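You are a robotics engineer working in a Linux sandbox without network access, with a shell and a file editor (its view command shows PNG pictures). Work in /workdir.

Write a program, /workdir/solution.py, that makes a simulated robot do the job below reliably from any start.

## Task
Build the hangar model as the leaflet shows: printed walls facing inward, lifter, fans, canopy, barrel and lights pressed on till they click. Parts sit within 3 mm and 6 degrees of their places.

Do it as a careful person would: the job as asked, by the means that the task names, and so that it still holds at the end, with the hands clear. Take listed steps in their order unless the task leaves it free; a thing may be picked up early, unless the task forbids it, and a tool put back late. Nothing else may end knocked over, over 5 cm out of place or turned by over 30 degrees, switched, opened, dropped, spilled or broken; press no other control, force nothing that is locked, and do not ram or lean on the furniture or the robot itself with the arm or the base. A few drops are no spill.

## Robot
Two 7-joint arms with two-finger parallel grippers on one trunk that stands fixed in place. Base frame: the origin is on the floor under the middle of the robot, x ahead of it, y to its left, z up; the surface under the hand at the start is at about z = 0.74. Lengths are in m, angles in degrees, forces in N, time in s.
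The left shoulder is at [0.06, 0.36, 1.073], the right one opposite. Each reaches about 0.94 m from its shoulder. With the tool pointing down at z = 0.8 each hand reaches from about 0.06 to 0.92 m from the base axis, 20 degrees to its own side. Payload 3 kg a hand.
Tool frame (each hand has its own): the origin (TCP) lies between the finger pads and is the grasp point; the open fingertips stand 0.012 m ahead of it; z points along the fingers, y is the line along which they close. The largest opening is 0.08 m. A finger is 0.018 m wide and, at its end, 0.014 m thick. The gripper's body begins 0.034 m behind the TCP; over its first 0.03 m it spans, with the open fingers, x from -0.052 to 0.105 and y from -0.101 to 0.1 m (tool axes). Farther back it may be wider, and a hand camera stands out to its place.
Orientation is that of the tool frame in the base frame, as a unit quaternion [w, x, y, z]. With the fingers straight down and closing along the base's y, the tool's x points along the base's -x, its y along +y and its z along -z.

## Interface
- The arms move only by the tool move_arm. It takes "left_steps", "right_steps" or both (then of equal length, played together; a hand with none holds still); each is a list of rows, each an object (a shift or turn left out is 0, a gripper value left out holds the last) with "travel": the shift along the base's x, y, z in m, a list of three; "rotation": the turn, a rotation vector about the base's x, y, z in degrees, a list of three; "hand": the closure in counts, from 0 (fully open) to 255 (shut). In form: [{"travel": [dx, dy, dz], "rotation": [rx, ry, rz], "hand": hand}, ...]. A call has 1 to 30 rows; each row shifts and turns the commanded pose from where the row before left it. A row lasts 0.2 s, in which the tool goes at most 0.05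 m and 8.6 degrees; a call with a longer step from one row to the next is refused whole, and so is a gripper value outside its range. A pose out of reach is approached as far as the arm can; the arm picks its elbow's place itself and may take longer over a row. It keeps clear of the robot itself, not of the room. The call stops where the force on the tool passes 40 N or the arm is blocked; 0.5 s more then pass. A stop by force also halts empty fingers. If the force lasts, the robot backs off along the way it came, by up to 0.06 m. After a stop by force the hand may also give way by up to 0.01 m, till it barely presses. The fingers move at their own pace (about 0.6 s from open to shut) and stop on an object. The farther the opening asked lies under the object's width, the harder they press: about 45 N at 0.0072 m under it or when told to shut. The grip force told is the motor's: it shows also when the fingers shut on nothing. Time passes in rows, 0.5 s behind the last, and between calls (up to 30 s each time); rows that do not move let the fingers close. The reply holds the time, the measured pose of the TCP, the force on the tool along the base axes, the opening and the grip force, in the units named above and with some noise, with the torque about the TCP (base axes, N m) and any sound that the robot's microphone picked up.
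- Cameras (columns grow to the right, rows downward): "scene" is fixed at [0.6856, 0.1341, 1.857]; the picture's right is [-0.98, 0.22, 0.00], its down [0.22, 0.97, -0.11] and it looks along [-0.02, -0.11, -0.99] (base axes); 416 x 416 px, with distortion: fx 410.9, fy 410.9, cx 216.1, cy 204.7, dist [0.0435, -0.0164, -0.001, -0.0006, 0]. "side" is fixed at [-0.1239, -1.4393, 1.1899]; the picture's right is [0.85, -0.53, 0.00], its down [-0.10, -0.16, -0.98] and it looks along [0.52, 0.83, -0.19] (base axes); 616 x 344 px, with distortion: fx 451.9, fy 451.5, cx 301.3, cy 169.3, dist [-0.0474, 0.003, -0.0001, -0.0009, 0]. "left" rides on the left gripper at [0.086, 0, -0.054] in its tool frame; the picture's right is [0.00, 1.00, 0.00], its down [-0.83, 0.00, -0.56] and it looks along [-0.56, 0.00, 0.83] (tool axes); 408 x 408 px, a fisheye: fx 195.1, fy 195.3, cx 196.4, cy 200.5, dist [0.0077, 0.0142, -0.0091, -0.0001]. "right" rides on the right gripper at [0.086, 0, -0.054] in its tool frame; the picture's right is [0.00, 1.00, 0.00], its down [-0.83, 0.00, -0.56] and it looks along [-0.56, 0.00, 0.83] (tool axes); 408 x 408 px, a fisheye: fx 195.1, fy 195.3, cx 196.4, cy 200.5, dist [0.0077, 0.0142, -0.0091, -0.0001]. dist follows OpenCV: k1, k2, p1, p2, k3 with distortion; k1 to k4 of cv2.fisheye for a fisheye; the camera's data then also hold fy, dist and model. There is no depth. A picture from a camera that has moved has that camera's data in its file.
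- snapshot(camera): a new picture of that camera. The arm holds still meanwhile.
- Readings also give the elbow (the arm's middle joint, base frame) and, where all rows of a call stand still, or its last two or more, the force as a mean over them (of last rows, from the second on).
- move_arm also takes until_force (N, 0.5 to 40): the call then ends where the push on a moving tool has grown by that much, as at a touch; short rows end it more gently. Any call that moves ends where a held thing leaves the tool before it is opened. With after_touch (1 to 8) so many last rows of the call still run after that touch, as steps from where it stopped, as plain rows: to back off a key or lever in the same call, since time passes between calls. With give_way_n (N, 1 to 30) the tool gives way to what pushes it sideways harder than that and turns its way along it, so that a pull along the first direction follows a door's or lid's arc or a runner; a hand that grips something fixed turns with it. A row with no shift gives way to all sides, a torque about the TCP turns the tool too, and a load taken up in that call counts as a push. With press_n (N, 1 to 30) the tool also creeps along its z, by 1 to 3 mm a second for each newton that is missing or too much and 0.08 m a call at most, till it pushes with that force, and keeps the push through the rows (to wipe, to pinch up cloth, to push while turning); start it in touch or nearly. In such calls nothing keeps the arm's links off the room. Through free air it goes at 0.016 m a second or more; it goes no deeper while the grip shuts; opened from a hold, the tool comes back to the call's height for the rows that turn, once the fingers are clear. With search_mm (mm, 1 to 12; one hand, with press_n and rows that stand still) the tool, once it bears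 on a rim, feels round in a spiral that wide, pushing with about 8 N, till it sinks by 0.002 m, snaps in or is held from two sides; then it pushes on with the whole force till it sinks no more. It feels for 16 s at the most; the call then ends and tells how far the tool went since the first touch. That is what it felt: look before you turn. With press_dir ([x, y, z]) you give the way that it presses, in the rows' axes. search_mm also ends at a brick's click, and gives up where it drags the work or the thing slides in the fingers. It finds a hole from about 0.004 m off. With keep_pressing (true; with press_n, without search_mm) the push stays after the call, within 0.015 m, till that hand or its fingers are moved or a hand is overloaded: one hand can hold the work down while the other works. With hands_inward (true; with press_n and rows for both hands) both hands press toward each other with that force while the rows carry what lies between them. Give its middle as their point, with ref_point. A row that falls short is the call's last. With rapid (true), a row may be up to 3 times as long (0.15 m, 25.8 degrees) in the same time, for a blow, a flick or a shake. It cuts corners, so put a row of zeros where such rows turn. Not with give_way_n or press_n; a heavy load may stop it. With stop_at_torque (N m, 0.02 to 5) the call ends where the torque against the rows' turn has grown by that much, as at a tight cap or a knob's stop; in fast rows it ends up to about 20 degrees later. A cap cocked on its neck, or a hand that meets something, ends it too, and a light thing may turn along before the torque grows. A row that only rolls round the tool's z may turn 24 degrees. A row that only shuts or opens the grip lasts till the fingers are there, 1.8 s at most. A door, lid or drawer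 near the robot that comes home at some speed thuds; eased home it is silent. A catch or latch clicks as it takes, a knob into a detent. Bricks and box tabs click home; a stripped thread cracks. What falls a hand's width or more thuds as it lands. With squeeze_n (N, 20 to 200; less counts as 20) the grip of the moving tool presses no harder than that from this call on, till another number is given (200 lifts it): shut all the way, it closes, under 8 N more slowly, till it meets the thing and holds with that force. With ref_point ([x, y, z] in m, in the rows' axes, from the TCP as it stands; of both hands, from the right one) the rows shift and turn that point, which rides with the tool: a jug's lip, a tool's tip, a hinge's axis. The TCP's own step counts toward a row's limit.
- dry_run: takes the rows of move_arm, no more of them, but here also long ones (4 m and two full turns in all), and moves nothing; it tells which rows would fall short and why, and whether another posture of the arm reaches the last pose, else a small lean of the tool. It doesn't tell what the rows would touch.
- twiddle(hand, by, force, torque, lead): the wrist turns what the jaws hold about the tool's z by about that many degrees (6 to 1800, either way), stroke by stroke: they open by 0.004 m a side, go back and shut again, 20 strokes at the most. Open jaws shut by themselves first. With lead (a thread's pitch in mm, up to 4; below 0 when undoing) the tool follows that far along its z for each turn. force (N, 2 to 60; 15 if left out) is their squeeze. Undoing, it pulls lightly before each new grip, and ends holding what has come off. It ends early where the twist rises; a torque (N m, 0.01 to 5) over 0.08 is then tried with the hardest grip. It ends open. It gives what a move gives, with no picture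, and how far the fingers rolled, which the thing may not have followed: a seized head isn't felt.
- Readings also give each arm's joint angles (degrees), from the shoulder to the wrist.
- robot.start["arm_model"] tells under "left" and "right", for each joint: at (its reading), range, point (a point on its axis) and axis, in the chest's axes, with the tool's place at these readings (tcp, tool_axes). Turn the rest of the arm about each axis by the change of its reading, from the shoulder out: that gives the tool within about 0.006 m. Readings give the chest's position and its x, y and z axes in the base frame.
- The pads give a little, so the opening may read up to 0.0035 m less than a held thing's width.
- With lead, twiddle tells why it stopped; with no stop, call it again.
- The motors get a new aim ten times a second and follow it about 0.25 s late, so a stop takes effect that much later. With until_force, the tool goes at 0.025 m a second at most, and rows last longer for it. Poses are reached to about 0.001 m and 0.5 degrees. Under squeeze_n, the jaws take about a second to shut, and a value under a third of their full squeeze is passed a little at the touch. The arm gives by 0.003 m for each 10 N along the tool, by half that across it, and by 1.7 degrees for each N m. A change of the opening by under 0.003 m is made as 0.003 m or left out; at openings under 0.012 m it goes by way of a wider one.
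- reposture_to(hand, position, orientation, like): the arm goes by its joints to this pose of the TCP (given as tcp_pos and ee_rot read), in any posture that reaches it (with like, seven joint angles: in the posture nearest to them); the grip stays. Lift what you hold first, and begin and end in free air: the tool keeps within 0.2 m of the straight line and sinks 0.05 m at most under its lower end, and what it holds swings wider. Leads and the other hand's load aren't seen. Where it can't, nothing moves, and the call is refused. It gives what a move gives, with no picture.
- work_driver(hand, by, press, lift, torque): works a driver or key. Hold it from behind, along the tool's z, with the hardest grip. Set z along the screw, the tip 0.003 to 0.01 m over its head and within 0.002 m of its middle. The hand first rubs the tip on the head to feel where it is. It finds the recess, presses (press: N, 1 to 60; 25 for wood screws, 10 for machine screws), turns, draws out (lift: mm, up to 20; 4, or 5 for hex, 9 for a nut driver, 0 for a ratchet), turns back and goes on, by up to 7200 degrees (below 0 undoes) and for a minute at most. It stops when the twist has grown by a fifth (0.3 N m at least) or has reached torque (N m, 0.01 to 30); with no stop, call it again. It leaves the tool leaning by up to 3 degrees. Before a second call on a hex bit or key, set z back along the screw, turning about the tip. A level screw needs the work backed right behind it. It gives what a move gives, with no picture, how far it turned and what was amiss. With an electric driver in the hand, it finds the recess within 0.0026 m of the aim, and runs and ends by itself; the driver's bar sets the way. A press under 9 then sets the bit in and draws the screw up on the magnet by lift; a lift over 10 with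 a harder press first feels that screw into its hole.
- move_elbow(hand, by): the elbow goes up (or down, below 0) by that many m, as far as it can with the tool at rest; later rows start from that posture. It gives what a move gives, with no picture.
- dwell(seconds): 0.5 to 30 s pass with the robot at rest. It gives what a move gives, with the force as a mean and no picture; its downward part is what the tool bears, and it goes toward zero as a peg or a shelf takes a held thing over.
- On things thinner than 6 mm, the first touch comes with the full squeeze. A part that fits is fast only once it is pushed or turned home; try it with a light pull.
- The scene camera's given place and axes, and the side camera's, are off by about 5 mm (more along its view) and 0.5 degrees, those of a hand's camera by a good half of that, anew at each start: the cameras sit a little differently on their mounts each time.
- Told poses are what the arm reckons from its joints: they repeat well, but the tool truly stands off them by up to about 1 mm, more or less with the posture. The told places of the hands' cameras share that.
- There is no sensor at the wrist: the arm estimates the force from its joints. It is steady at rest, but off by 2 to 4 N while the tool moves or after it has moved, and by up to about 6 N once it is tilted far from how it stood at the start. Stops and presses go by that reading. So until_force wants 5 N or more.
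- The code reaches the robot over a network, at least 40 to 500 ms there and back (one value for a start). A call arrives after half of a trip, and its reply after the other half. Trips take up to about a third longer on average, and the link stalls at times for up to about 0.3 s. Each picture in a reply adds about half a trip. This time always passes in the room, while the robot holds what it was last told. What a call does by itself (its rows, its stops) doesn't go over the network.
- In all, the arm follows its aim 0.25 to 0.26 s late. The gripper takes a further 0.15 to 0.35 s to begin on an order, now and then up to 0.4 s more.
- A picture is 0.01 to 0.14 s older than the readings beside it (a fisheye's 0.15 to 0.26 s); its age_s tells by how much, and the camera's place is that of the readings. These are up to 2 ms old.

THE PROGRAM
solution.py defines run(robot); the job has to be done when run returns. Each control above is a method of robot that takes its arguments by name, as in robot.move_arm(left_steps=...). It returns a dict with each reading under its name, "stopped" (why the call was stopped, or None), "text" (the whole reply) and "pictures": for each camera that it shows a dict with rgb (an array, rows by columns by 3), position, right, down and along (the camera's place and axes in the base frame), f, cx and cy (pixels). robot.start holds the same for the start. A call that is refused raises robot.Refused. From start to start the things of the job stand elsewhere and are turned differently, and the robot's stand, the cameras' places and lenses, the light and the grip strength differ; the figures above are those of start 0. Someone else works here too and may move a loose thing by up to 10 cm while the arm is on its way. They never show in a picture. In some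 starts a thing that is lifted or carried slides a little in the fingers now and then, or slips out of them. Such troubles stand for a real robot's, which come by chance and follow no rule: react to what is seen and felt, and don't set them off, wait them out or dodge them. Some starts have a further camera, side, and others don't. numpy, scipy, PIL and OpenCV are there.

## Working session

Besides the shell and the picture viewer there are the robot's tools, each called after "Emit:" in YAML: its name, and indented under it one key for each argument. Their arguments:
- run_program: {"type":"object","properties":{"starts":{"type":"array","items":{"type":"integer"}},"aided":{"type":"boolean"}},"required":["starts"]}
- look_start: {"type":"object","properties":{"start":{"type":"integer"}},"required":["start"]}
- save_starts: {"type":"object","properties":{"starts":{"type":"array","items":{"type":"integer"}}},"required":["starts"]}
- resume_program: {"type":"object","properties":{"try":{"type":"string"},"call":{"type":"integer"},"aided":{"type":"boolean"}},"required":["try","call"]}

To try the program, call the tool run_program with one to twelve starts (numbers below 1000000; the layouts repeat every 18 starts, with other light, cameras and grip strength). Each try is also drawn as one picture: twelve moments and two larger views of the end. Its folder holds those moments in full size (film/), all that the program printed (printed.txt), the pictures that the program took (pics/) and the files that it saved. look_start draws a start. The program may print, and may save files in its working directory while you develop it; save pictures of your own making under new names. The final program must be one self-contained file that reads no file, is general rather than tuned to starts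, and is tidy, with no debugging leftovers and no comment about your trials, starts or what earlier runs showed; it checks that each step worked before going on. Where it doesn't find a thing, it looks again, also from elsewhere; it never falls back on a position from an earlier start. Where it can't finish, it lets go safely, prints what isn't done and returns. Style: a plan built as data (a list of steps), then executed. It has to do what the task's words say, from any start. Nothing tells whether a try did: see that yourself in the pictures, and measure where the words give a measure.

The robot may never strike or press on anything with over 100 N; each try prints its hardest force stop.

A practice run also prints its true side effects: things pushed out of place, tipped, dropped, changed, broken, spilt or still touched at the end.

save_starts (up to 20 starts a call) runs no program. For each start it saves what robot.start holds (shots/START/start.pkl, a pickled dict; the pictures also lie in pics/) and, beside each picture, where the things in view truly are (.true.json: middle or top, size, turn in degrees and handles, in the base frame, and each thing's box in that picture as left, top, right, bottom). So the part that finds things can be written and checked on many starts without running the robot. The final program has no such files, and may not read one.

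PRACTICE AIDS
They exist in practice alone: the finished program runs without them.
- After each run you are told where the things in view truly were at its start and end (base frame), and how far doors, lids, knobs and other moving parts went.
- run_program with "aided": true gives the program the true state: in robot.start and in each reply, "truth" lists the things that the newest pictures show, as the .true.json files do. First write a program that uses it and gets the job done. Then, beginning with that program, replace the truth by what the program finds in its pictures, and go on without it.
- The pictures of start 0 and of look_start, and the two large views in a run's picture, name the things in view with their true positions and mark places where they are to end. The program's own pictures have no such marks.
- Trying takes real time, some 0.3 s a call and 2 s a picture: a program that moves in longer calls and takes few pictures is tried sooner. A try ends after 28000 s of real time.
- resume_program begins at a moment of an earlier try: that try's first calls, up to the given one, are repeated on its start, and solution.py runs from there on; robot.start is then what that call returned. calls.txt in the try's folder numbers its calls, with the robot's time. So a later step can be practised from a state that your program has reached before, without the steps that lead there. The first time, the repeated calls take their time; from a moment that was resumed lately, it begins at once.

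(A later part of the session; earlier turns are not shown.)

```bash
cd /workdir && cat src/p4_find.py
```

```text
# ---------------------------------------------------------------- finding the base

TABLE_Z = 0.74
PLATE_Z = TABLE_Z + 0.026


def ground_grid(xs, ys, z, cell):
    x, y = np.meshgrid(np.arange(*xs, cell), np.arange(*ys, cell), indexing="ij")
    return np.stack([x, y, np.full(x.shape, z)], -1)


def square_round(centre, half):
    return ground_grid(centre[0] + np.array([-half, half]), centre[1] + np.array([-half, half]), 0, 3 * MM)


def level_at(z, slack=1 * MM, lean=0.003):
    return lambda T: np.r_[(T[2, 3] - z) / slack, T[2, :2] / lean]


def peaks(image, spacing, count):
    """Flat indices of the highest local maxima above zero."""
    tops = np.flatnonzero((image >= cv2.dilate(image, np.ones((2 * spacing + 1,) * 2))) & (image > 0))
    return tops[np.argsort(-image.ravel()[tops])[:count]]


def find_base(view, *guesses):
    """Finds the plate by its yellow ring and white arrow, or near a guess. Gives its pose, or None."""
    cell, eye = 1.5 * MM, view.pose[:3, 3]
    grid = ground_grid(eye[0] + np.array([-0.4, 0.4]), eye[1] + np.array([-0.4, 0.4]), PLATE_Z, cell)
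    pixels = view.project(grid)
    yellow = np.log(sample(view.rgb, pixels) + 30) @ np.float32([0.5, 0.5, -1])
    lines = np.clip(cv2.GaussianBlur(yellow, (0, 0), 1) - cv2.GaussianBlur(yellow, (0, 0), 5), -0.05, 0.05)
    ring = cv2.circle(np.zeros((81, 81), np.float32), (40, 40), round(RING_RADIUS * MM / cell), 1, 1)
    arrow = np.array([(88, -29, 0), (88, -19, 0), (92, -24, 0), (97, -24, 0), (92, -41, 0), (92, -7, 0)]) * MM
    for centre in grid.reshape(-1, 3)[peaks(cv2.filter2D(lines * view.framed(pixels), -1, ring), 10, 3)]:
        turns = np.array([pose(centre) @ turn(Z, yaw) @ pose(-np.r_[RING_CENTRE, 0] * MM) for yaw in range(360)])
        white = np.log(sample(view.rgb, view.project(apply(turns, arrow))).min(-1) + 30)
        guesses += tuple(turns[peaks(white[None] @ [1, 1, 1, 1, -2, -2], 8, 3)])
    rough = [fit_edges([view], BASE.shape, T, level_at(PLATE_Z, 1 * MM, 0.001), (6, 4, 3))[0] for T in guesses]
    T, share = max((fit_edges([view], BASE.shape, T) for T in rough), key=lambda fit: fit[1], default=(None, 0))
    return T if share > BASE_SHARE else None


BASE_SHARE = 0.36


def calibrate(views, base):
    """The camera's true place on its mount, from views of the plate. Gives it with the plate's pose."""
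    fits = [fit_edges([view], BASE.shape, base, reaches=(8, 6, 4, 3, 2, 1.5, 1.5)) for view in views]
    seen = [(view.pose, inverse(view.pose) @ T) for view, (T, share) in zip(views, fits) if share > BASE_SHARE]
    if len(seen) < 4:
        return None

    def residuals(x):
        correction, T = nudged(np.eye(4), x[:6]), nudged(base, x[6:])
        misses = [twist_between(T, told @ correction @ plate) / np.repeat([0.4 * MM, 0.002], 3) for told, plate in seen]
        return np.concatenate(misses + [x[:6] / np.repeat([4 * MM, 0.008], 3), level_at(PLATE_Z)(T)])

    best = least_squares(residuals, np.zeros(12), x_scale=MM, loss="soft_l1", f_scale=2)
    return (nudged(np.eye(4), best.x[:6]), nudged(base, best.x[6:])) if np.abs(best.fun).mean() < 2 else None


# ---------------------------------------------------------------- finding the parts

@dataclass(eq=False)
class Thing:
    kind: Kind
    pose: np.ndarray
    built: bool = False

    @property
    def centre(self):
        return apply(self.pose, self.kind.shape.centre)

    @property
    def upright(self):
        return self.pose[2, 2] > 0.99 and abs(self.pose[2, 0]) < 0.025

    @property
    def cover(self):
        return self.kind.shape, self.pose

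    def overlaps(self, other):
        T, cores = inverse(other.pose) @ self.pose, [solid.corners.mean(0) for solid in self.kind.shape.solids]
        return any(other.kind.shape.distance(apply(T, points)).min() < depth
                   for points, depth in ((self.kind.shape.skin, -3 * MM), (cores, 0)))


class Floor:
    """The table with the level slabs that lie on it."""

    def __init__(self, slabs):
        self.slabs = [(inverse(slab.pose), slab.kind.shape.solids[0].corners.max(0), slab.pose[2, 3]) for slab in slabs]

    def height(self, points):
        z = np.full(points.shape[:-1], TABLE_Z)
        for back, half, top in self.slabs:
            local = np.abs(apply(back, points))
            z[(local[..., 0] < half[0]) & (local[..., 1] < half[1])] = top
        return z

    def lowered(self, points, poses):
        """The poses raised or lowered till the points just touch."""
        placed, poses = apply(poses, points), poses.copy()
        poses[..., 2, 3] += (self.height(placed) - placed[..., 2]).max(-1)
        return poses

    def rests(self, shape, T):
        """How the thing may lie at about this pose: level or, across a step, leaning."""
        ground = self.height(apply(T, shape.edge))
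        found = [self.lowered(shape.edge, T)]
        if np.ptp(ground) == 0:
            return found
        middle = np.average(shape.skin, 0, np.linalg.norm(shape.patch, axis=1))
        outward = unit(shape.edge[ground < ground.max()].mean(0) - shape.edge[ground == ground.max()].mean(0))
        ways = [np.zeros(3)] + [turn(Z, a)[:3, 0] for a in range(0, 360, 30)]
        for weight in (middle, middle + outward * 0.15 * shape.radius):
            T = found[0]
            for step in [3 * MM] * 6 + [1 * MM] * 4:
                poses = np.array([swung(T, way * step / shape.radius, apply(T, middle)) for way in ways])
                poses = self.lowered(shape.edge, poses)
                T = poses[apply(poses, [weight])[:, 0, 2].argmin()]
            if all(gap(T, other)[1] > 2 for other in found):
                found.append(T)
        return found


def resting(shape, T, slack=1):
    """A prior that keeps the height, within some slack, and unless the thing leans its tilt."""
    up, height = T[2, :3], apply(T, shape.centre)[2]
    play = 1 if np.abs(up).max() > 0.9999 else 8
    spread = 0.15 * MM * np.r_[slack, [play / shape.radius / 4] * 2]
    return lambda S: np.r_[apply(S, shape.centre)[2] - height, S[:2, :3] @ up] / spread


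class Witness:
    """A view's evidence for the paints of a shape, with what is known to be something else left out."""

    def __init__(self, view, covers):
        self.view, self.covers = view.behind(covers), [cover for cover in covers if cover[0] is not MAT.shape]
        mask = view.mask(self.covers)
        self.masks = cv2.merge([mask, 0.6 * mask + 0.4 * view.mask([])])

    def sees(self, point):
        return sample(self.masks, self.view.project(point)[None, None])[0, 0, 0] > 0.5

    def says(self, paint, pixels, goodwill):
        """For each pixel: the evidence, with the goodwill added where it is in sight, and the pixel's weight."""
        said = sample(self.masks, pixels)
        said[..., 0] *= sample(self.view.evidence(paint), pixels) + goodwill
        return said


def ground_evidence(witnesses, paint, grid, goodwill=0.0):
    total = 0
    for witness in witnesses:
        nearness = np.linalg.norm(grid - witness.view.pose[:3, 3], axis=-1, keepdims=True) ** -3
        total = total + nearness * witness.says(paint, witness.view.project(grid), goodwill)
    return np.float32(total[..., 0] / (total[..., 1] + 1))


def paint_score(witnesses, shape, poses, count=None, but=None, goodwill=0.0):
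    """For each pose: the evidence summed over the shape's pixels, and the number of these pixels."""
    chosen = np.random.default_rng(0).permutation(len(shape.skin))[:count]
    total = np.zeros((len(poses), 2))
    for paint in set(shape.paint[chosen]) - {None, but}:
        index = chosen[shape.paint[chosen] == paint]
        for witness in witnesses:
            to_camera = np.float32(inverse(witness.view.pose) @ poses)
            points = apply(to_camera, np.float32(shape.skin[index]))
            facing = -(np.float32(shape.patch[index]) @ to_camera[:, :3, :3].swapaxes(1, 2) * points).sum(-1)
            area = np.maximum(facing, 0) * (points ** 2).sum(-1) ** -1.5 * witness.view.focal.prod()
            total += (witness.says(paint, witness.view.pixels(points), goodwill) * area[..., None]).sum(1)
    return total.T * len(shape.skin) / len(chosen)


def paint_share(witnesses, shape, T):
    """The mean evidence over the shape's pixels. Iron doesn't count, since any shadow looks like it."""
    score, area = paint_score(witnesses, shape, T[None], but="iron")[:, 0]
    return score / (area + 10)


def spun(poses, angles, pivots, places):
    """Poses turned about upright lines through the pivots, which then go to the places."""
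    moves = np.tile(np.eye(4), (len(angles), 1, 1))
    moves[:, :3, :3] = Rotation.from_rotvec(np.outer(angles, Z)).as_matrix()
    moves[:, :2, 3] = (places - (moves[:, :3, :3] @ pivots[..., None])[..., 0])[:, :2]
    return moves @ poses


def differs(kind, A, B):
    shape, angle = kind.shape, gap(A, B)[1]
    if A[:3, 2] @ B[:3, 2] > 0.9:
        angle = abs(wrapped(angle * kind.fold)) / kind.fold
    return angle > 35 or np.linalg.norm(apply(A, shape.centre) - apply(B, shape.centre)) > 0.015


def distinct(kind, poses, scores, count):
    kept = []
    for k in np.argsort(-scores)[:400]:
        if scores[k] > 0 and len(kept) < count and all(differs(kind, poses[k], T) for T in kept):
            kept.append(poses[k])
    return kept


def guesses(kind, up, witnesses, floor, grid, count, rng):
    """Poses with this axis up that fit the paints, drawn at random from where the paints show and then improved."""
    shape = kind.shape
    rest = swung(np.eye(4), swing_onto(up, Z), shape.centre)
    rest[2, 3] -= apply(rest, shape.corners)[:, 2].min()
    skin, facing = apply(rest, shape.skin), np.where(np.isin(shape.paint, ("dark", None)), -1, unit(shape.patch) @ up)
    upward = facing > facing.max() - 0.5
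    middle = apply(rest, shape.centre) * (1, 1, 0)
    foot = apply(inverse(rest), [middle] if shape.radius < 0.05 else apply(rest, shape.corners) * (1, 1, 0))
    drawn = []
    for paint in sorted(set(shape.paint[upward])):
        points = skin[upward & (shape.paint == paint)]
        cells = np.dstack([grid[..., :2], floor.height(grid) + 0.9 * points[:, 2].mean()])
        shown = np.maximum(ground_evidence(witnesses, paint, cells, 0.3), 0) ** 3
        odds = np.float64(shown / (cv2.GaussianBlur(shown, (0, 0), 5) + 0.05)).ravel() + 1e-9
        places = rng.choice(cells.reshape(-1, 3), count * int(100 + 5 * shape.radius / MM), p=odds / odds.sum())
        drawn.append(spun(rest, rng.uniform(0, 2 * np.pi, len(places)), rng.choice(points, len(places)), places))
    poses = floor.lowered(foot, np.concatenate(drawn))
    score, area = paint_score(witnesses, shape, poses, 80, goodwill=0.5)
    poses = np.array(distinct(kind, poses, score / np.sqrt(area + 50), count))
    for step in (6, 6, 4, 3, 2, 1.2, 0.8) * (len(poses) > 0):
        tries = np.repeat(poses, 24, 0)
        noise = rng.normal(0, step * MM, (len(tries), 3)) * (np.arange(len(tries)) % 24 > 0)[:, None]
        pivots = apply(tries, [shape.centre])[:, 0]
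        tries = floor.lowered(foot, spun(tries, 2 * noise[:, 2] / shape.radius, pivots, pivots + noise))
        scores = paint_score(witnesses, shape, tries, 200)[0].reshape(-1, 24)
        poses = tries[24 * np.arange(len(poses)) + scores.argmax(1)]
    return list(poses)


@dataclass
class Sighting:
    pose: np.ndarray
    paint: float
    edges: float

    @property
    def quality(self):
        return self.paint + 2 * self.edges

    @property
    def sound(self):
        return self.quality > 0.85 and self.edges > 0.25

    @property
    def convincing(self):
        return self.sound and self.paint > 0.2


NO_SIGHTING = Sighting(np.eye(4), 0, 0)
PLAIN = 1.6


def sighting_near(kind, witnesses, floor, place):
    """The likeliest pose of a thing of the kind that lies at about this place."""
    shape, rng, grid = kind.shape, np.random.default_rng(1), square_round(place, 0.012 + kind.shape.radius / 2)
    poses = np.array([T for up in kind.ups for T in guesses(kind, up, witnesses, floor, grid, 10, rng)])
    if not len(poses):
        return NO_SIGHTING
    score = paint_score(witnesses, shape, poses, goodwill=0.1)[0]
    for other, T in witnesses[0].covers:
        score *= other.distance(apply(inverse(T) @ poses, shape.skin[::8])).min(1) > -3 * MM
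    kept = [rest for T in distinct(kind, poses, score - 0.5 * score.max(), 12) for rest in floor.rests(shape, T)]
    return judged(kind, witnesses[:3], floor, kept) if kept else NO_SIGHTING


def sightings(kind, witnesses, floor, grid, count=1):
    """What is to be seen at the places where the kind's main paint shows most, the best first."""
    shape, found = kind.shape, []
    paint = Counter(paint for paint in shape.paint if paint not in SHADOWY).most_common(1)[0][0]
    levels = np.array([np.dstack([grid[..., :2], floor.height(grid) + 0.85 * height])
                       for height in {round(np.ptp(shape.corners @ up), 3) for up in kind.ups}])
    shown = np.array([cv2.GaussianBlur(ground_evidence(witnesses, paint, level, 0.15), (3, 3), 0) for level in levels])
    for cell in zip(*np.unravel_index(peaks(shown.max(0), 6, 4 + 3 * count), grid.shape[:2])):
        place = levels[(shown.argmax(0)[cell], *cell)]
        near = sorted((witness for witness in witnesses if witness.sees(place)),
                      key=lambda witness: np.linalg.norm(witness.view.pose[:3, 3] - place))
        if near and not any(seen.quality > PLAIN and shape.distance(apply(inverse(seen.pose), place)) < 6 * MM
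                            for seen in found):
            found.append(sighting_near(kind, near[:4], floor, place))
    return sorted(found, key=lambda seen: -seen.quality)


def socket_evidence(views, T):
    """How strongly the views show a hole in the middle of a round part's underside; below 0 where it is blank."""
    total = 0.0
    for view in views:
        facing = unit(T[:3, 3] - view.pose[:3, 3]) @ T[:3, 2]
        hole, rim = (view.colours(apply(T, np.vstack([circle(r, 0, n=12) for r in radii]) * MM)).sum(1)
                     for radii in ((0.8, 1.8), (4.5, 5.5)))
        if facing > 0.25 and len(hole) == len(rim) == 24:
            total += facing * min(1 - np.percentile(hole, 20) / np.median(rim) - 0.1, 0.1)
    return total


def refits(views, floor, shape, T):
    """Fits from poses nearby, and with one side of the thing propped up; that freedom is docked from the share."""
    ways = [turn(Z, angle)[:3, 0] * MM for angle in range(0, 360, 45)]
    beside = [shifted(T, 2.5 * way) for way in ways]
    propped = [floor.lowered(shape.edge, swung(T, way * rise / shape.radius, apply(T, shape.centre)))
               for way in ways for rise in (4, 9)]
    for poses, slack, docked in ((beside, 1, 0), (propped, 5, 0.1)):
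        S, share = max((fit_edges(views, shape, S, resting(shape, S, slack)) for S in poses), key=lambda fit: fit[1])
        yield S, share - docked


def judged(kind, witnesses, floor, poses):
    """Fits each pose to the edges. Gives the result that explains the pictures best."""
    shape, views = kind.shape, [witness.view for witness in witnesses]

    def reverse(T):
        return swung(T, np.pi * T[:3, 0], apply(T, shape.centre))

    if kind is PILLAR:
        poses = [T @ turn(Z, a) for T in poses for a in (range(0, 90, 15) if T[2, 2] > 0.9 else [0])]
    fits = [fit_edges(views, shape, T, resting(shape, T), (4, 3, 2, 1.5)) for T in poses]
    T, share = max(fits, key=lambda fit: fit[1])
    if 0.2 < share < 0.55:
        fits += refits(views, floor, shape, T)
    if kind is BARREL:
        fits = [(max(T, reverse(T), key=lambda S: socket_evidence(views, S)), share) for T, share in fits]
    elif kind.fold == ROUND:
        T = reverse(max(fits, key=lambda fit: fit[1])[0])
        fits.append(fit_edges(views, shape, T, resting(shape, T), (2, 1.5)))
    score, area = paint_score(witnesses, shape, np.array([T for T, _ in fits]))
    T, share = fits[np.argmax(0.5 * score / (area.max() + 1) + [share for _, share in fits])]
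    return Sighting(T, paint_share(witnesses, shape, T), share)


def standing_fits(kind, witnesses, poses):
    """Fits for a wall that stands at about one of the poses. Those in which it leans otherwise count less."""
    shape, views = kind.shape, [witness.view for witness in witnesses]
    for T, slide in itertools.product(poses, (0, -6, 6)):
        along = unit(np.cross(T[:3, 1], Z))
        T = shifted(T, along * slide * MM)
        yield fit_edges(views, shape, T, resting(shape, T))
        for lean in (-0.18, -0.08, 0.08, 0.18):
            S = swung(T, along * lean, apply(T, shape.centre) - Z * 0.035)
            S, share = fit_edges(views, shape, S, reaches=(10, 8, 6, 4, 3, 2, 1.5))
            yield S, share - 0.06


def tumbled(kind, witnesses, floor, place):
    """Poses that fit the paints for a part that has fallen near this place, where it may lean on anything."""
    shape, rng = kind.shape, np.random.default_rng(1)
    for T in [T for up in kind.ups for T in guesses(kind, up, witnesses, floor, square_round(place, 0.15), 6, rng)]:
        for step in np.linspace(12, 1, 24) * MM:
            tries = [T] + [shifted(swung(T, 1.5 * noise[:3] / shape.radius, apply(T, shape.centre)), noise[3:])
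                           for noise in rng.normal(0, step, (40, 6))]
            T = tries[paint_score(witnesses, shape, np.array(tries), 400)[0].argmax()]
        yield T


def free_fit(witnesses, shape, T):
    return fit_edges([witness.view for witness in witnesses], shape, T, reaches=(12, 10, 8, 6, 4, 3, 2, 1.5))


def leaning_sightings(kind, witnesses, floor, place):
    """Sightings at any tilt; that freedom is docked from the share."""
    fits = [free_fit(witnesses, kind.shape, T) for T in tumbled(kind, witnesses, floor, place)]
    return [Sighting(T, paint_share(witnesses, kind.shape, T), share - 0.25) for T, share in fits]


def fallen_fits(kind, witnesses, floor, place):
    """Fits for a fallen wall. One that nearly lies flat is taken to do so."""
    shape = kind.shape
    for T in tumbled(kind, witnesses, floor, place):
        for S, share in (free_fit(witnesses, shape, S) for S in T @ quarter_turns(shape)):
            flat = swung(S, swing_onto(S[:3, 1] * np.sign(S[2, 1]), Z), apply(S, shape.centre))
            flat = floor.lowered(shape.corners, flat)
            yield flat if np.less(gap(S, flat), (3 * MM, 2.5)).all() else S, share


def quarter_turns(shape):
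    return np.array([swung(np.eye(4), Y * k * np.pi / 2, shape.centre) for k in range(4)])
```

```bash
cd /workdir && cat src/p7_bench.py; cat t77.py
```

```text
# ---------------------------------------------------------------- what is where

KIT = [RAIL, HULL] + 4 * [PILLAR] + [BARREL, CANOPY] + 2 * [LIGHT] + 2 * [FAN]
WALL_SHARE, PART_SHARE, HOLDER_SHARE, HELD_SHARE = 0.5, 0.33, 0.28, 0.15
TOLERANCE = 3 * MM, 6


def nearest(views, point, count):
    showing = [view for view in views if view.framed(view.project(point), 15)]
    return sorted(showing, key=lambda view: np.linalg.norm(view.pose[:3, 3] - point))[:count]


class Bench:
    """The things on the table, as last seen."""

    def __init__(self, base):
        self.base, self.middle = Thing(BASE, base), base[:3, 3].copy()
        self.mat = self.leaflet = self.holder = None
        self.parts = []

    def things(self, *but):
        return [t for t in [self.mat, self.base, self.leaflet, self.holder] + self.parts if t and t not in but]

    @property
    def floor(self):
        return Floor([slab for slab in (self.mat, self.base) if slab])

    @property
    def table(self):
        x, y = self.middle[:2]
        return ground_grid((x - TABLE_IN_FRONT, x + TABLE_BEHIND), (y - TABLE_HALF_WIDTH, y + TABLE_HALF_WIDTH),
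                           TABLE_Z, 4 * MM)

    def on_table(self, T):
        x, y = T[:2, 3] - self.middle[:2]
        return bool(0.02 - TABLE_IN_FRONT < x < TABLE_BEHIND - 0.02 and abs(y) < TABLE_HALF_WIDTH - 0.02)

    def relief(self, *but):
        return Relief(self.middle, self.things(*but))

    def covers(self, *but):
        edge = [(MAT.shape, shifted(self.mat.pose, -Z * 2.5 * MM))] if self.mat else []
        return [t.cover for t in self.things(self.mat, self.base, *but)] + [(POST_SHAPE, self.base.pose)] + edge

    def witnesses(self, views, *but):
        return [Witness(view, self.covers(*but)) for view in views]

    def move(self, support, T):
        """Notes a new pose of the holder, or of the base with what is built on it."""
        for part in self.parts:
            if part.built and support is self.base:
                part.pose = T @ inverse(support.pose) @ part.pose
        support.pose = T

    def measure(self, support, views, *but):
        """Measures the base or the holder anew. Tells whether it shows."""
        covers = [part.cover for part in self.parts if part not in but]
        height, least = (PLATE_Z, BASE_SHARE) if support is self.base else (self.mat.pose[2, 3], HOLDER_SHARE)
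        T, share = fit_edges([view.behind(covers) for view in views], support.kind.shape, support.pose,
                             level_at(height, 1 * MM, 0.002), (6, 4, 3, 2, 1.5))
        if share > least:
            self.move(support, T)
        return share > least

    @property
    def slots(self):
        return [self.holder.pose @ pose(np.array([0, y, 6]) * MM) for y in SLOTS]

    def free_slots(self, wall):
        """The wall's poses in the slots that no other wall takes up, facing either way."""
        others = [other.centre for other in self.parts if other is not wall and other.kind in WALLS]
        poses = [slot @ HOLDER.symmetries for slot in self.slots
                 if all(np.linalg.norm(apply(slot, wall.kind.shape.centre) - other) > 0.03 for other in others)]
        return np.reshape(poses, (-1, 4, 4))

    def loose(self, kind):
        return [part for part in self.parts if part.kind is kind and not part.built]

    def missing(self):
        have = [thing.kind for thing in self.things()]
        return list((Counter([MAT, LEAFLET, HOLDER, *WALLS] + KIT) - Counter(have)).elements())

    def find_missing(self, views):
        """Notes what the views show for sure. Gives hunches for the rest, the likeliest first."""
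        hunches = []
        self.mat = self.mat or self.find_mat(views)
        self.leaflet = self.leaflet or self.find_leaflet(views)
        if self.mat and not self.holder:
            self.holder = self.find_holder(views)
            self.parts += self.walls_in_holder(views) if self.holder else []
        for kinds in ([RAIL], [HULL], [PILLAR], [BARREL, CANOPY, LIGHT, FAN]):
            wanted = Counter(kind for kind in self.missing() if kind in kinds)
            witnesses = self.witnesses(views) if wanted else []
            found = [(seen, kind) for kind, count in wanted.items()
                     for seen in sightings(kind, witnesses, self.floor, self.table, count) if self.on_table(seen.pose)]
            for best, kind in sorted(found, key=lambda option: -option[0].quality):
                part = Thing(kind, best.pose)
                if best.convincing and self.lacks(part):
                    self.parts.append(part)
                hunches += [(best.paint + best.edges, part)] * int(best.paint > 0.03)
        hunches += [hunch for kind in self.missing() if kind in WALLS for hunch in self.wall_hunches(kind, views)]
        return [part for _, part in sorted(hunches, key=lambda hunch: -hunch[0])]

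    def wall_hunches(self, kind, views):
        """A wall that isn't in the holder may lie where its paints show."""
        if not self.holder:
            return []
        witnesses, rng = self.witnesses(views), np.random.default_rng(1)
        poses = [T for up in (Y, -Y) for T in guesses(kind, up, witnesses, self.floor, self.table, 10, rng)]
        hunches = []
        for share, T in sorted(((paint_share(witnesses, kind.shape, T), T) for T in poses), key=lambda pair: -pair[0]):
            wall = Thing(kind, T)
            if self.on_table(T) and all(np.linalg.norm(wall.centre - other.centre) > 0.08 for _, other in hunches):
                hunches.append((share, wall))
        return hunches

    def lacks(self, part):
        return part.kind in self.missing() and not any(map(part.overlaps, self.parts))

    def find_mat(self, views):
        green = ground_evidence(self.witnesses(views), "green", self.table + Z * 0.01)
        centre = self.table.reshape(-1, 3)[cv2.blur(green, (200, 75), borderType=cv2.BORDER_CONSTANT).argmax()]
        guess = pose(centre + Z * 0.01) @ turn(Z, -90)
        T, share = fit_edges(views, MAT.shape, guess, level_at(guess[2, 3], 1e-5, 1e-5), (6, 4, 3, 2))
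        return Thing(MAT, T) if share > 0.25 else None

    def find_leaflet(self, views):
        """Finds the line where the paper meets the table."""
        witnesses = self.witnesses(views)
        bare = np.maximum(*(ground_evidence(witnesses, paint, self.table) for paint in ("wood", "green")))
        paper = cv2.blur(-bare, (106, 3), borderType=cv2.BORDER_CONSTANT)
        rise = np.where(self.table[..., 0] > self.middle[0] + 0.1, 1.5 * paper - np.roll(paper, 3, 0), -9)
        foot = self.table.reshape(-1, 3)[rise.argmax()] - X * 6 * MM
        return Thing(LEAFLET, pose(foot) @ turn(Z, -90))

    def find_holder(self, views):
        """Finds the wooden oblong that shows against the mat."""
        grid, witnesses, options = self.table + Z * 0.02, self.witnesses(views, self.holder), []
        wood = ground_evidence(witnesses, "wood", grid) * (self.floor.height(grid) > TABLE_Z)
        for yaw in range(0, 180, 6):
            local = np.abs(apply(turn(Z, -yaw), ground_grid((-0.1, 0.101), (-0.1, 0.101), 0, 4 * MM)))
            outside = np.maximum(local[..., 0] - 0.04, local[..., 1] - 0.07)
            match = cv2.filter2D(wood, -1, np.float32(2 * (outside < 0) - 1 * (outside < 0.012)))
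            options.append((match.max(), pose(grid.reshape(-1, 3)[match.argmax()] - Z * 0.01) @ turn(Z, yaw)))
        guess = max(options, key=lambda option: option[0])[1]
        near = nearest(views, guess[:3, 3], 4)
        T, share = max((fit_edges(near, shape, guess @ pose(Y * y * MM), resting(shape, guess))
                        for shape in (FULL_HOLDER, HOLDER.shape) for y in range(-9, 10, 3)), key=lambda fit: fit[1])
        return Thing(HOLDER, T) if share > PART_SHARE else None

    def follow_holder(self, views):
        """Finds the holder anew, which a fallen wall may have pushed, and with it the walls that stand in it."""
        seen = self.find_holder(views)
        if seen:
            T = min(seen.pose @ HOLDER.symmetries, key=lambda S: gap(S, self.holder.pose)[1])
            for wall in self.parts:
                if wall.kind in WALLS and any(gap(wall.pose, slot)[0] < 0.02 for slot in self.slots):
                    wall.pose = T @ inverse(self.holder.pose) @ wall.pose
            self.holder.pose = T

    def walls_in_holder(self, views):
        """Tells by the prints which wall stands in which slot, and which way it faces."""
        slots, choices = self.slots, []
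        kinds = [kind for kind in self.missing() if kind in WALLS]
        for slot in slots:
            others = [(DOOR_WALL.shape, T) for T in slots if T is not slot] + [self.holder.cover]
            near, ways = [view.behind(others) for view in views], slot @ HOLDER.symmetries
            scores = {kind: np.array([print_score(near, kind.shape, T) for T in ways]) for kind in kinds}
            choices.append({kind: (score.max(), ways[score.argmax()]) for kind, score in scores.items()})
        best = max(itertools.permutations(choices), key=lambda order: sum(c[k][0] for c, k in zip(order, kinds)))
        return [Thing(kind, choice[kind][1]) for choice, kind in zip(best, kinds) if choice[kind][0] > 0]

    def follow(self, part, views):
        """Finds a part anew near where it was. Tells whether it did."""
        if part.kind in WALLS:
            return self.follow_wall(part, views)
        witnesses = self.witnesses(views, part)
        found = [sighting_near(part.kind, witnesses, self.floor, part.centre)]
        if found[0].quality < PLAIN:
            found += sightings(part.kind, witnesses, self.floor, square_round(part.centre, 0.16))
        if part.kind in (RAIL, HULL, PILLAR) and max(seen.edges for seen in found) < 0.5:
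            found += leaning_sightings(part.kind, witnesses, self.floor, part.centre)
        merits = [(seen.quality + 0.3 * (seen is found[0])) * seen.convincing * self.on_table(seen.pose)
                  for seen in found]
        if any(merits):
            part.pose = found[np.argmax(merits)].pose
        return any(merits)

    def follow_wall(self, wall, views):
        """Finds a wall about as it stood, or else in a slot, or fallen."""
        witnesses = self.witnesses(views, wall)
        fits = list(standing_fits(wall.kind, witnesses, wall.pose @ quarter_turns(wall.kind.shape)[::2]))
        if not wall.upright or self.likeliest(wall, views, fits).edges < 0.6:
            fits += fallen_fits(wall.kind, witnesses, self.floor, wall.centre)
            if np.linalg.norm(wall.centre - self.holder.centre) < 0.12 and self.measure(self.holder, views, wall):
                fits += standing_fits(wall.kind, witnesses, self.free_slots(wall))
        best = self.likeliest(wall, views, fits)
        if best.sound:
            wall.pose = best.pose
        return best.sound

    def likeliest(self, wall, views, fits):
        """Of the fits in which the wall is in sight and rests on something, the one that the views bear out best."""
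        shape, relief, others = wall.kind.shape, self.relief(wall), self.things(self.mat, self.base, wall)
        clear, found = [view.behind(self.covers(wall)) for view in views], [(0, NO_SIGHTING)]
        for T, share in sorted(fits, key=lambda fit: -fit[1])[:40]:
            skin, lifted = apply(T, shape.skin), Thing(wall.kind, shifted(T, Z * 2 * MM))
            rests = (skin[:, 2] - self.floor.height(skin)).min() > -3 * MM and relief.clearance(skin, 1.5) < 3 * MM
            in_sight = self.on_table(T) and sum(len(view.colours(skin)) for view in clear) > len(skin)
            if share > WALL_SHARE and rests and in_sight and not any(map(lifted.overlaps, others)):
                seen = Sighting(T, self.sighting(wall, T, views).paint, share)
                found.append((seen.quality + np.tanh(print_score(clear, shape, T) / 150), seen))
        return max(found, key=lambda pair: pair[0])[1]

    def in_sight(self, part, view):
        return view.behind(self.covers(part)).uncovered(apply(part.pose, part.kind.shape.skin)).mean() > 0.4

    def review(self, views, but):
        """Follows the other loose parts that ought to show in the views and don't."""
        for part in self.parts:
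            near = [view for view in nearest(views, part.centre, 3)
                    if np.linalg.norm(view.pose[:3, 3] - part.centre) < 0.25 and self.in_sight(part, view)]
            if part is not but and not part.built and len(near) > 1 and not self.shows(part, part.pose, near):
                self.follow(part, views)

    def forget(self, part):
        """Drops a part from the record, so that it is searched for; with a wall, the holder and all in it."""
        lost = [part]
        if part.kind in WALLS:
            self.holder, lost = None, [wall for kind in WALLS for wall in self.loose(kind)]
        self.parts = [other for other in self.parts if other not in lost]

    def sighting(self, part, T, views):
        shape, spread = part.kind.shape, np.repeat([0.2 * MM, 0.003], 3)
        covers, witnesses = self.covers(part), []
        seen, share = fit_edges([view.behind(covers) for view in views], shape, T,
                                lambda S: twist_between(T, S) / spread)
        for view in views:
            facing = (shape.patch * (apply(inverse(T), view.pose[:3, 3]) - shape.skin)).sum(1) > 0
            front = apply(T, shape.skin[facing])
            witnesses.append(Witness(view, [cover for cover in covers if view.hidden(front, *cover).mean() > 0.2]))
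        return Sighting(seen, paint_share(witnesses, shape, seen), share)

    def twist(self, part, view):
        """How far (degrees) a fitted part stands turned about its upright axis."""
        shape, views, prior = part.kind.shape, [view.behind(self.covers(part))], resting(part.kind.shape, part.pose, 3)
        fits = [fit_edges(views, shape, part.pose @ turn(Z, angle), prior) for angle in (0, -5, 5)]
        return gap(max(fits, key=lambda fit: fit[1])[0], part.pose)[1]

    def shows(self, part, T, views):
        """Whether the views bear out that the part has this pose."""
        seen = self.sighting(part, T, views)
        return seen.sound and np.less(gap(seen.pose, T), TOLERANCE).all()
# t77.py RUNGLOB name from [max]: Bench.follow on logged study triples vs truth
exec(open('rv.py').read()); exec(open('bo.py').read())
import sys,time,re
TN={'rail':'rail','lifter':'hull','pillar':'pillar'}
name=sys.argv[2]; _ls=leaning_sightings; used=[]
def leaning_sightings(*a):
    r=_ls(*a); used[:]=r; return r
for d in sorted(glob.glob('runs/'+sys.argv[1])):
    r=d.split('/')[-1]; V=Views(r); L=open(d+'/log.txt').read(); out=[]
    ms=[m for m in re.finditer(r'#(\d+) +follow '+name+r'\((\S+) (\S+) (\S+) y(\S+) \S+ \[v(\d+) v(\d+) v(\d+)\]',L) if int(m[1])>int(sys.argv[3])][:int((sys.argv+[99])[4])]
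    for m in ms:
        ks=list(map(int,m.groups()[5:])); 
        if ks[2]>=len(V): continue
        views=[V[k] for k in ks]; b=bench_of(views[-1]); at=np.array([float(x) for x in m.groups()[1:4]])*MM
        c=[p for p in b.parts if p.kind is KINDS[name] and not p.built and np.linalg.norm(p.pose[:3,3]-at)<MM]
        part=c[0] if c else Thing(KINDS[name],pose(at)@turn(Z,float(m[5])))
        used[:]=[]; t0=time.time(); ok=b.follow(part,views)
        ts=[t for k in ks for t in V.raw[k]['truth'] if TN[name] in t['name']]
        if not ts: continue
        t=min(ts,key=lambda t:np.linalg.norm(part.centre-t['centre']))
        tilt=np.degrees(np.arccos(np.clip(abs(part.pose[2,2]),0,1))); tt=min(t['tilt'],180-t['tilt'])
        e=np.linalg.norm(part.centre-t['centre'])/MM; free=any(s.pose is part.pose for s in used)
        if used or not ok or e>2.5 or abs(tilt-tt)>4: out.append('v%d %s%s %.0fmm t%.0f/%d %s%.0fs'%(ks[0],'ok' if ok else 'NO',' FREE' if free else '',e,tilt,tt,'e%.2f '%(max(s.edges for s in used)+.25) if used else '',time.time()-t0))
    print(r,len(ms),' | '.join(out))
```

```bash
cd /workdir && sed -n 1,290p src/p8_build.py
```

```text
# ---------------------------------------------------------------- the plan

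@dataclass
class Step:
    """A part's place on the base (mm), and how far above it the part meets its pin, post or groove.

    A part that has to click has presses: the points along its top where a fingertip may push it home."""
    kind: Kind
    at: tuple = (0, 0, 0)
    lead: float = 0
    yaw: float = 0
    presses: tuple = ()
    action: str = "carry"

    @property
    def place(self):
        return pose(np.array(self.at) * MM) @ turn(Z, self.yaw)


PLAN = [
    Step(BARREL, (-50, 20, 0), 8, presses=(0,)),
    Step(HULL, (27.5, -24, 0), 8, presses=(-24, 4)),
    Step(FAN, (10, 17, 5), 8, presses=(0,)),
    Step(FAN, (10, -65, 5), 8, presses=(0,)),
    Step(CANOPY, (32, -24, 20), 8, presses=(-3, 6)),
    Step(BASE, action="draw_nearer"),
    Step(PILLAR, (-95, -35, 0), 89),
    Step(PILLAR, (-95, 60, 0), 89),
    Step(PILLAR, (0, 60, 0), 89),
    Step(PILLAR, (95, 60, 0), 89),
    Step(DOOR_WALL, (47.5, 60, 0), 70),
    Step(PIPE_WALL, (-95, 12.5, 0), 70, yaw=90),
    Step(WINDOW_WALL, (-47.5, 60, 0), 70),
    Step(BASE, action="square_pillars"),
    Step(RAIL, (0, 12.5, 70), 19),
    Step(LIGHT, (95, 60, 80), 9, presses=(0,)),
    Step(LIGHT, (-95, -35, 80), 9, presses=(0,)),
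]

# Tool poses over the base: ahead, height, yaw and pitch. Camera places over the table: ahead and outward.
CALIBRATION_POSES = [(0, 0.9, -20, 0), (0, 0.93, -25, 30), (-0.06, 0.9, -110, 0), (-0.11, 0.9, -25, -20),
                     (-0.07, 0.9, 60, 0)]
SWEEPS = [[(-0.25, 0.12), (-0.1, 0.17), (0.06, 0.19), (0.06, 0.39), (-0.1, 0.39), (-0.25, 0.36)],
          [(-0.34, 0.05), (-0.34, 0.29), (-0.17, 0.46), (0, 0.46), (0.12, 0.3), (-0.03, 0.27), (-0.05, 0.1)]]


# ---------------------------------------------------------------- doing it

class Builder:
    def __init__(self, robot):
        self.arms = [Arm(robot, hand) for hand in HANDS]
        self.bench, self.searches, self.doubts, self.flaws = None, 0, [], []

    # ---- getting about

    def outline(self, arm):
        points = [BODY_POINTS, finger_points(arm.opening)]
        return np.vstack(points + ([apply(arm.grasp, arm.load.kind.shape.skin)] if arm.load else []))

    def clear_heights(self, arm, poses, ground=0):
        """For each tool pose: the height from which on it keeps well clear of everything, and above that ground."""
        relief, outline = self.bench.relief(arm.load), self.outline(arm)
        bodies = (np.vstack([apply(T, outline), arm.joint_points(T)]) for T in poses)
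        return np.array([T[2, 3] + max(0.014 - relief.clearance(body, 15), ground - body[:, 2].min())
                         for T, body in zip(poses, bodies)])

    def lifted(self, arm, T):
        return raised(T, self.clear_heights(arm, [T])[0])

    def route(self, arm, goal):
        """A way that rises, crosses at a clear height and sinks toward the goal: straight, or nearer the arm's home."""
        ground = TALLEST_PART * (np.linalg.norm((goal - arm.aim)[:2, 3]) > 0.03)
        inward = [shifted(T, (arm.home - T)[:3, 3] * (0.6, 0.6, 0)) for T in (arm.aim, goal)]
        upright = [tool_pose(T[:3, 3], arm.posture(T)[2]) for T in inward]
        for stops in ([arm.aim, *middle, goal] for middle in ([], upright, inward)):
            path = [arm.aim] + [T for A, B in zip(stops, stops[1:]) for T in arm.between(A, B, 0.012, 5)]
            height = self.clear_heights(arm, path, ground).max()
            route = [raised(T, height) for T in stops] + [self.lifted(arm, goal)]
            if height < arm.home[2, 3] and arm.can_follow(route):
                return route
        return None

    def rest(self, but=None):
        for arm in self.arms:
            if arm is not but and gap(arm.aim, arm.home)[0] > 0.02:
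                arm.move(*self.route(arm, arm.home) or [raised(arm.aim, 0.95)])
                arm.straighten()

    def go(self, arm, goal):
        """Goes clear of everything to the goal; the last stretch down it feels its way."""
        self.rest(but=arm)
        route = self.route(arm, goal) or self.rest() or self.route(arm, goal)
        if not route:
            raise Trouble(f"the {arm.hand} arm has no clear way")
        arm.move(*route)
        drop = (route[-1] - goal)[2, 3]
        if drop > MM and arm.feel(-Z * drop, 12, 5 * MM):
            raise Trouble("something is in the way")

    def look_from(self, arm, eye, turned=0):
        """Takes a picture from as near that place as reach and room allow, looking outward unless turned."""
        eye = np.minimum(eye, (np.inf, arm.chain.fence - 0.025, np.inf))
        way, yaw = unit((arm.home[:3, 3] - eye) * (1, 1, 0)), heading(eye - arm.shoulder) - turned * arm.side
        for retreat, pitch in itertools.product(np.arange(0, 0.5, 0.02), (0, 15, -15)):
            wish = tool_pose(eye + way * retreat, yaw, pitch) @ pose(-arm.mount[:3, 3])
            if arm.strain(wish[None])[0] < np.inf and arm.posture(wish)[0] < WRIST_REACH - 0.01:
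                T = self.lifted(arm, wish)
                if (T - wish)[2, 3] < 0.12 and arm.at_ease(T):
                    self.go(arm, T)
                    break
        return arm.look()

    def nearest_arm(self, point):
        return min(self.arms, key=lambda arm: np.linalg.norm(point - arm.shoulder))

    # ---- looking

    def spot_base(self, arm):
        for x, y in ((0.68, 0.05), (0.76, 0.12), (0.58, -0.05), (0.7, 0.3)):
            arm.move(tool_pose((x, y * arm.side, 0.97), -20 * arm.side))
            base = find_base(arm.look())
            if base is not None:
                return base
        raise Trouble("the base isn't to be seen")

    def calibrate(self, arm):
        base, views = self.bench.base.pose, []
        for ahead, z, yaw, pitch in CALIBRATION_POSES:
            arm.move(tool_pose((base[0, 3] + ahead, base[1, 3] + 0.02 * arm.side, z), yaw * arm.side, pitch))
            views.append(arm.look())
        found = calibrate(views, base)
        if not found:
            raise Trouble("the views of the base don't agree")
        arm.mount, self.bench.base.pose = arm.mount @ found[0], found[1]
        plate = apply(found[1], BASE.shape.skin[BASE.shape.paint == "grey"])
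        arm.grey = np.median(np.vstack([view.colours(plate) for view in views]), 0)
        for view in views:
            view.pose, view.grey = view.tool @ arm.mount, arm.grey
        return views

    def sweep(self, arm, places):
        return [self.look_from(arm, self.bench.middle + (x, y * arm.side, 0.22)) for x, y in places]

    def survey(self):
        left, right = self.arms
        right.move(right.home)
        self.bench, views = Bench(self.spot_base(left)), []
        for arm in self.arms:
            arm.chain.fence = self.bench.middle[1] + TABLE_HALF_WIDTH - LINK_RADIUS
            views += self.calibrate(arm)[::2] + self.sweep(arm, SWEEPS[0])
            self.rest()
        self.take_stock(views)
        if self.bench.missing():
            self.search()

    def take_stock(self, views):
        """Notes what the views show, and looks closely at what may be a missing part."""
        for hunch in itertools.islice(filter(self.bench.lacks, self.bench.find_missing(views)), 4):
            if self.bench.follow(hunch, self.views_of(hunch)) and self.bench.lacks(hunch):
                self.bench.parts.append(hunch)

    def search(self):
        """Looks over the table from other places than the last time."""
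        self.searches += 1
        places, views = SWEEPS[self.searches % len(SWEEPS)], []
        for arm in self.arms:
            arm.grip(FULL_OPENING)
            views += self.sweep(arm, places)
        self.take_stock(views)

    def look_at_base(self):
        arm = self.nearest_arm(self.bench.base.pose[:3, 3])
        for offset in ((-0.08, 0, 0.22), (-0.02, -0.08, 0.22), (-0.12, 0.08, 0.22)):
            base = find_base(self.look_from(arm, self.bench.base.pose[:3, 3] + offset), self.bench.base.pose)
            if base is not None:
                return self.bench.move(self.bench.base, base)
        raise Trouble("the base isn't to be seen")

    def views_of(self, thing):
        """Pictures from two sides and from above. They show an end of a lying part, and a turned wall's print."""
        arm = self.nearest_arm(thing.centre)
        arm.grip(FULL_OPENING)
        back, first = heading(arm.shoulder - thing.centre), 55
        if abs(thing.pose[2, 2]) < 0.7 and thing.kind not in WALLS:
            first = wrapped(2 * (heading(thing.pose[:3, 2]) - back)) / 2
        above = thing.centre + Z * (0.1 + 0.6 * thing.kind.shape.radius)
        sides = [turn(Z, back + angle)[:3, 0] * 0.085 for angle in (first, first - np.copysign(110, first))]
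        views = [self.look_from(arm, above + side) for side in sides]
        averted = thing.kind in WALLS and thing.pose[:3, 1] @ turn(Z, back)[:3, 0] > 0.4
        return views + [self.look_from(arm, above - thing.pose[:3, 1] * (0.08, 0.08, 0) * averted, 160 * averted)]

    def study(self, part):
        """Looks closely at a loose part, following it if it has moved. One that isn't there counts as missing."""
        for _ in range(3):
            views, was = self.views_of(part), Thing(part.kind, part.pose)
            if not self.bench.follow(part, views):
                break
            turned_round = part.kind in WALLS and part.pose[:3, 1] @ was.pose[:3, 1] < 0
            if np.linalg.norm(part.centre - was.centre) < 0.02 and not turned_round:
                return self.bench.review(views, part)
        self.bench.forget(part)
        raise Trouble(f"the {part.kind.name} isn't where it was")

    # ---- choosing

    def planner(self, part, goal, *without):
        relief = self.bench.relief(part, *without)
        return Planner(self.arms, relief, self.bench.floor, part.kind, goal, self.doubts)

    def plan(self, part, goal, method):
        """What that method of the planner proposes, checked for reach; None if there is nothing."""
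        for _ in range(8):
            transfer = method(self.planner(part, goal), part.pose)
            if transfer.cost == np.inf:
                break
            arm, tools = transfer.pick.arm, [transfer.pick.tool, transfer.place.tool]
            self.rest(but=arm)
            failed = [T for T in tools if not arm.can_reach(arm.home, T)]
            self.doubts += [(arm, T, np.inf if failed else RETRY_COST) for T in failed or tools]
            if not failed:
                return transfer
        return None

    def put_aside(self, part, goal):
        self.study(part)
        transfer = self.plan(part, goal, Planner.aside)
        if transfer:
            self.pick(part, transfer.pick)
            self.set_down(transfer.place)
        return bool(transfer)

    def make_room(self, part, goal):
        """Puts aside a loose part that is in the hand's way, or else drags the part into the open."""
        others = [p for p in self.bench.parts if p is not part and not p.built and p.kind not in WALLS]
        for other in sorted(others, key=lambda p: np.linalg.norm(p.centre - part.centre)):
            ends = np.vstack([part.centre, goal[..., :3, 3]])
            distance = np.linalg.norm(other.centre - ends, axis=1).min() - other.kind.shape.radius
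            if distance < 0.12 and self.planner(part, goal, other).next_transfer(part.pose).cost < np.inf:
                if self.put_aside(other, goal):
                    return
        stroke = self.plan(part, goal, Planner.drag)
        if not stroke:
            raise Trouble(f"there is no way to take the {part.kind.name}")
        self.drag(part, stroke)

    # ---- taking and setting down

    def drag(self, part, stroke):
        arm, low = stroke.pick.arm, stroke.pick.hold.low
        arm.grip(0)
        self.go(arm, shifted(stroke.pick.tool, Z * 0.02))
        if arm.feel(-Z * (0.023 if low else 0.028), 6, 2 * MM) or low:
            arm.move(shifted(arm.aim, Z * (1.3 if low else -1.5) * MM))
            arm.feel((stroke.place.tool - stroke.pick.tool)[:3, 3], 25 if low else 15, 4 * MM)
            part.pose = shifted(part.pose, (arm.tool - stroke.pick.tool)[:3, 3] * (1, 1, 0))
        self.let_go(arm, 0)

    def resting_pose(self, part, T, views):
        """Measures the part under the hand, unless something hides it. Two views also tell its height.

        A standing wall shows only its edge, so lengthwise it is kept near where it was seen from the side."""
        shape, bench = part.kind.shape, self.bench
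        views = [view.behind(bench.covers(part)) for view in views if bench.in_sight(part, view)]
        if not views:
            return T
        rests, along = resting(shape, T, 3 if len(views) > 1 else 1), np.cross(Z, T[:3, 1]) * (part.kind in WALLS)

        def prior(S):
            return np.r_[rests(S), along @ (S - T)[:3, 3] / (0.4 * MM)]

        fits = [fit_edges(views, shape, shifted(T, way * 2 * MM), prior) for way in (0, X, -X, Y, -Y)]
        seen, share = max(fits, key=lambda fit: fit[1] + 0.08 * (fit is fits[0]))
        if share < PART_SHARE or gap(seen, T)[0] > 4.5 * MM or not bench.shows(part, seen, views[-1:]):
            raise Trouble(f"the {part.kind.name} isn't where it was")
        return seen @ turn(Z, np.degrees(twist_between(seen, T)[5]) * (part.kind.fold == ROUND))

    def take(self, part, stance):
        """Shuts the fingers on the part. Gives its pose in the tool's axes."""
        arm, grasp = stance.arm, stance.hold.grasp
        arm.grip(stance.opening)
        self.go(arm, self.lifted(arm, shifted(stance.tool, Z * 0.04)))
        above = arm.look()
        T = self.resting_pose(part, stance.part, [above])
        tool = T @ inverse(grasp)
        miss, back = (tool - arm.tool)[:3, 3], unit(Z - tool[2, 1] * tool[:3, 1])
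        arm.ease(shifted(arm.aim, miss - back * miss[2] / back[2]), shifted(arm.aim, miss + back * 3 * MM))
        arm.move(shifted(tool, (arm.aim - arm.tool)[:3, 3]), travel=2 * MM)
        if stance.hold.low and arm.feel(-Z * 5 * MM, travel=0.6 * MM):
```

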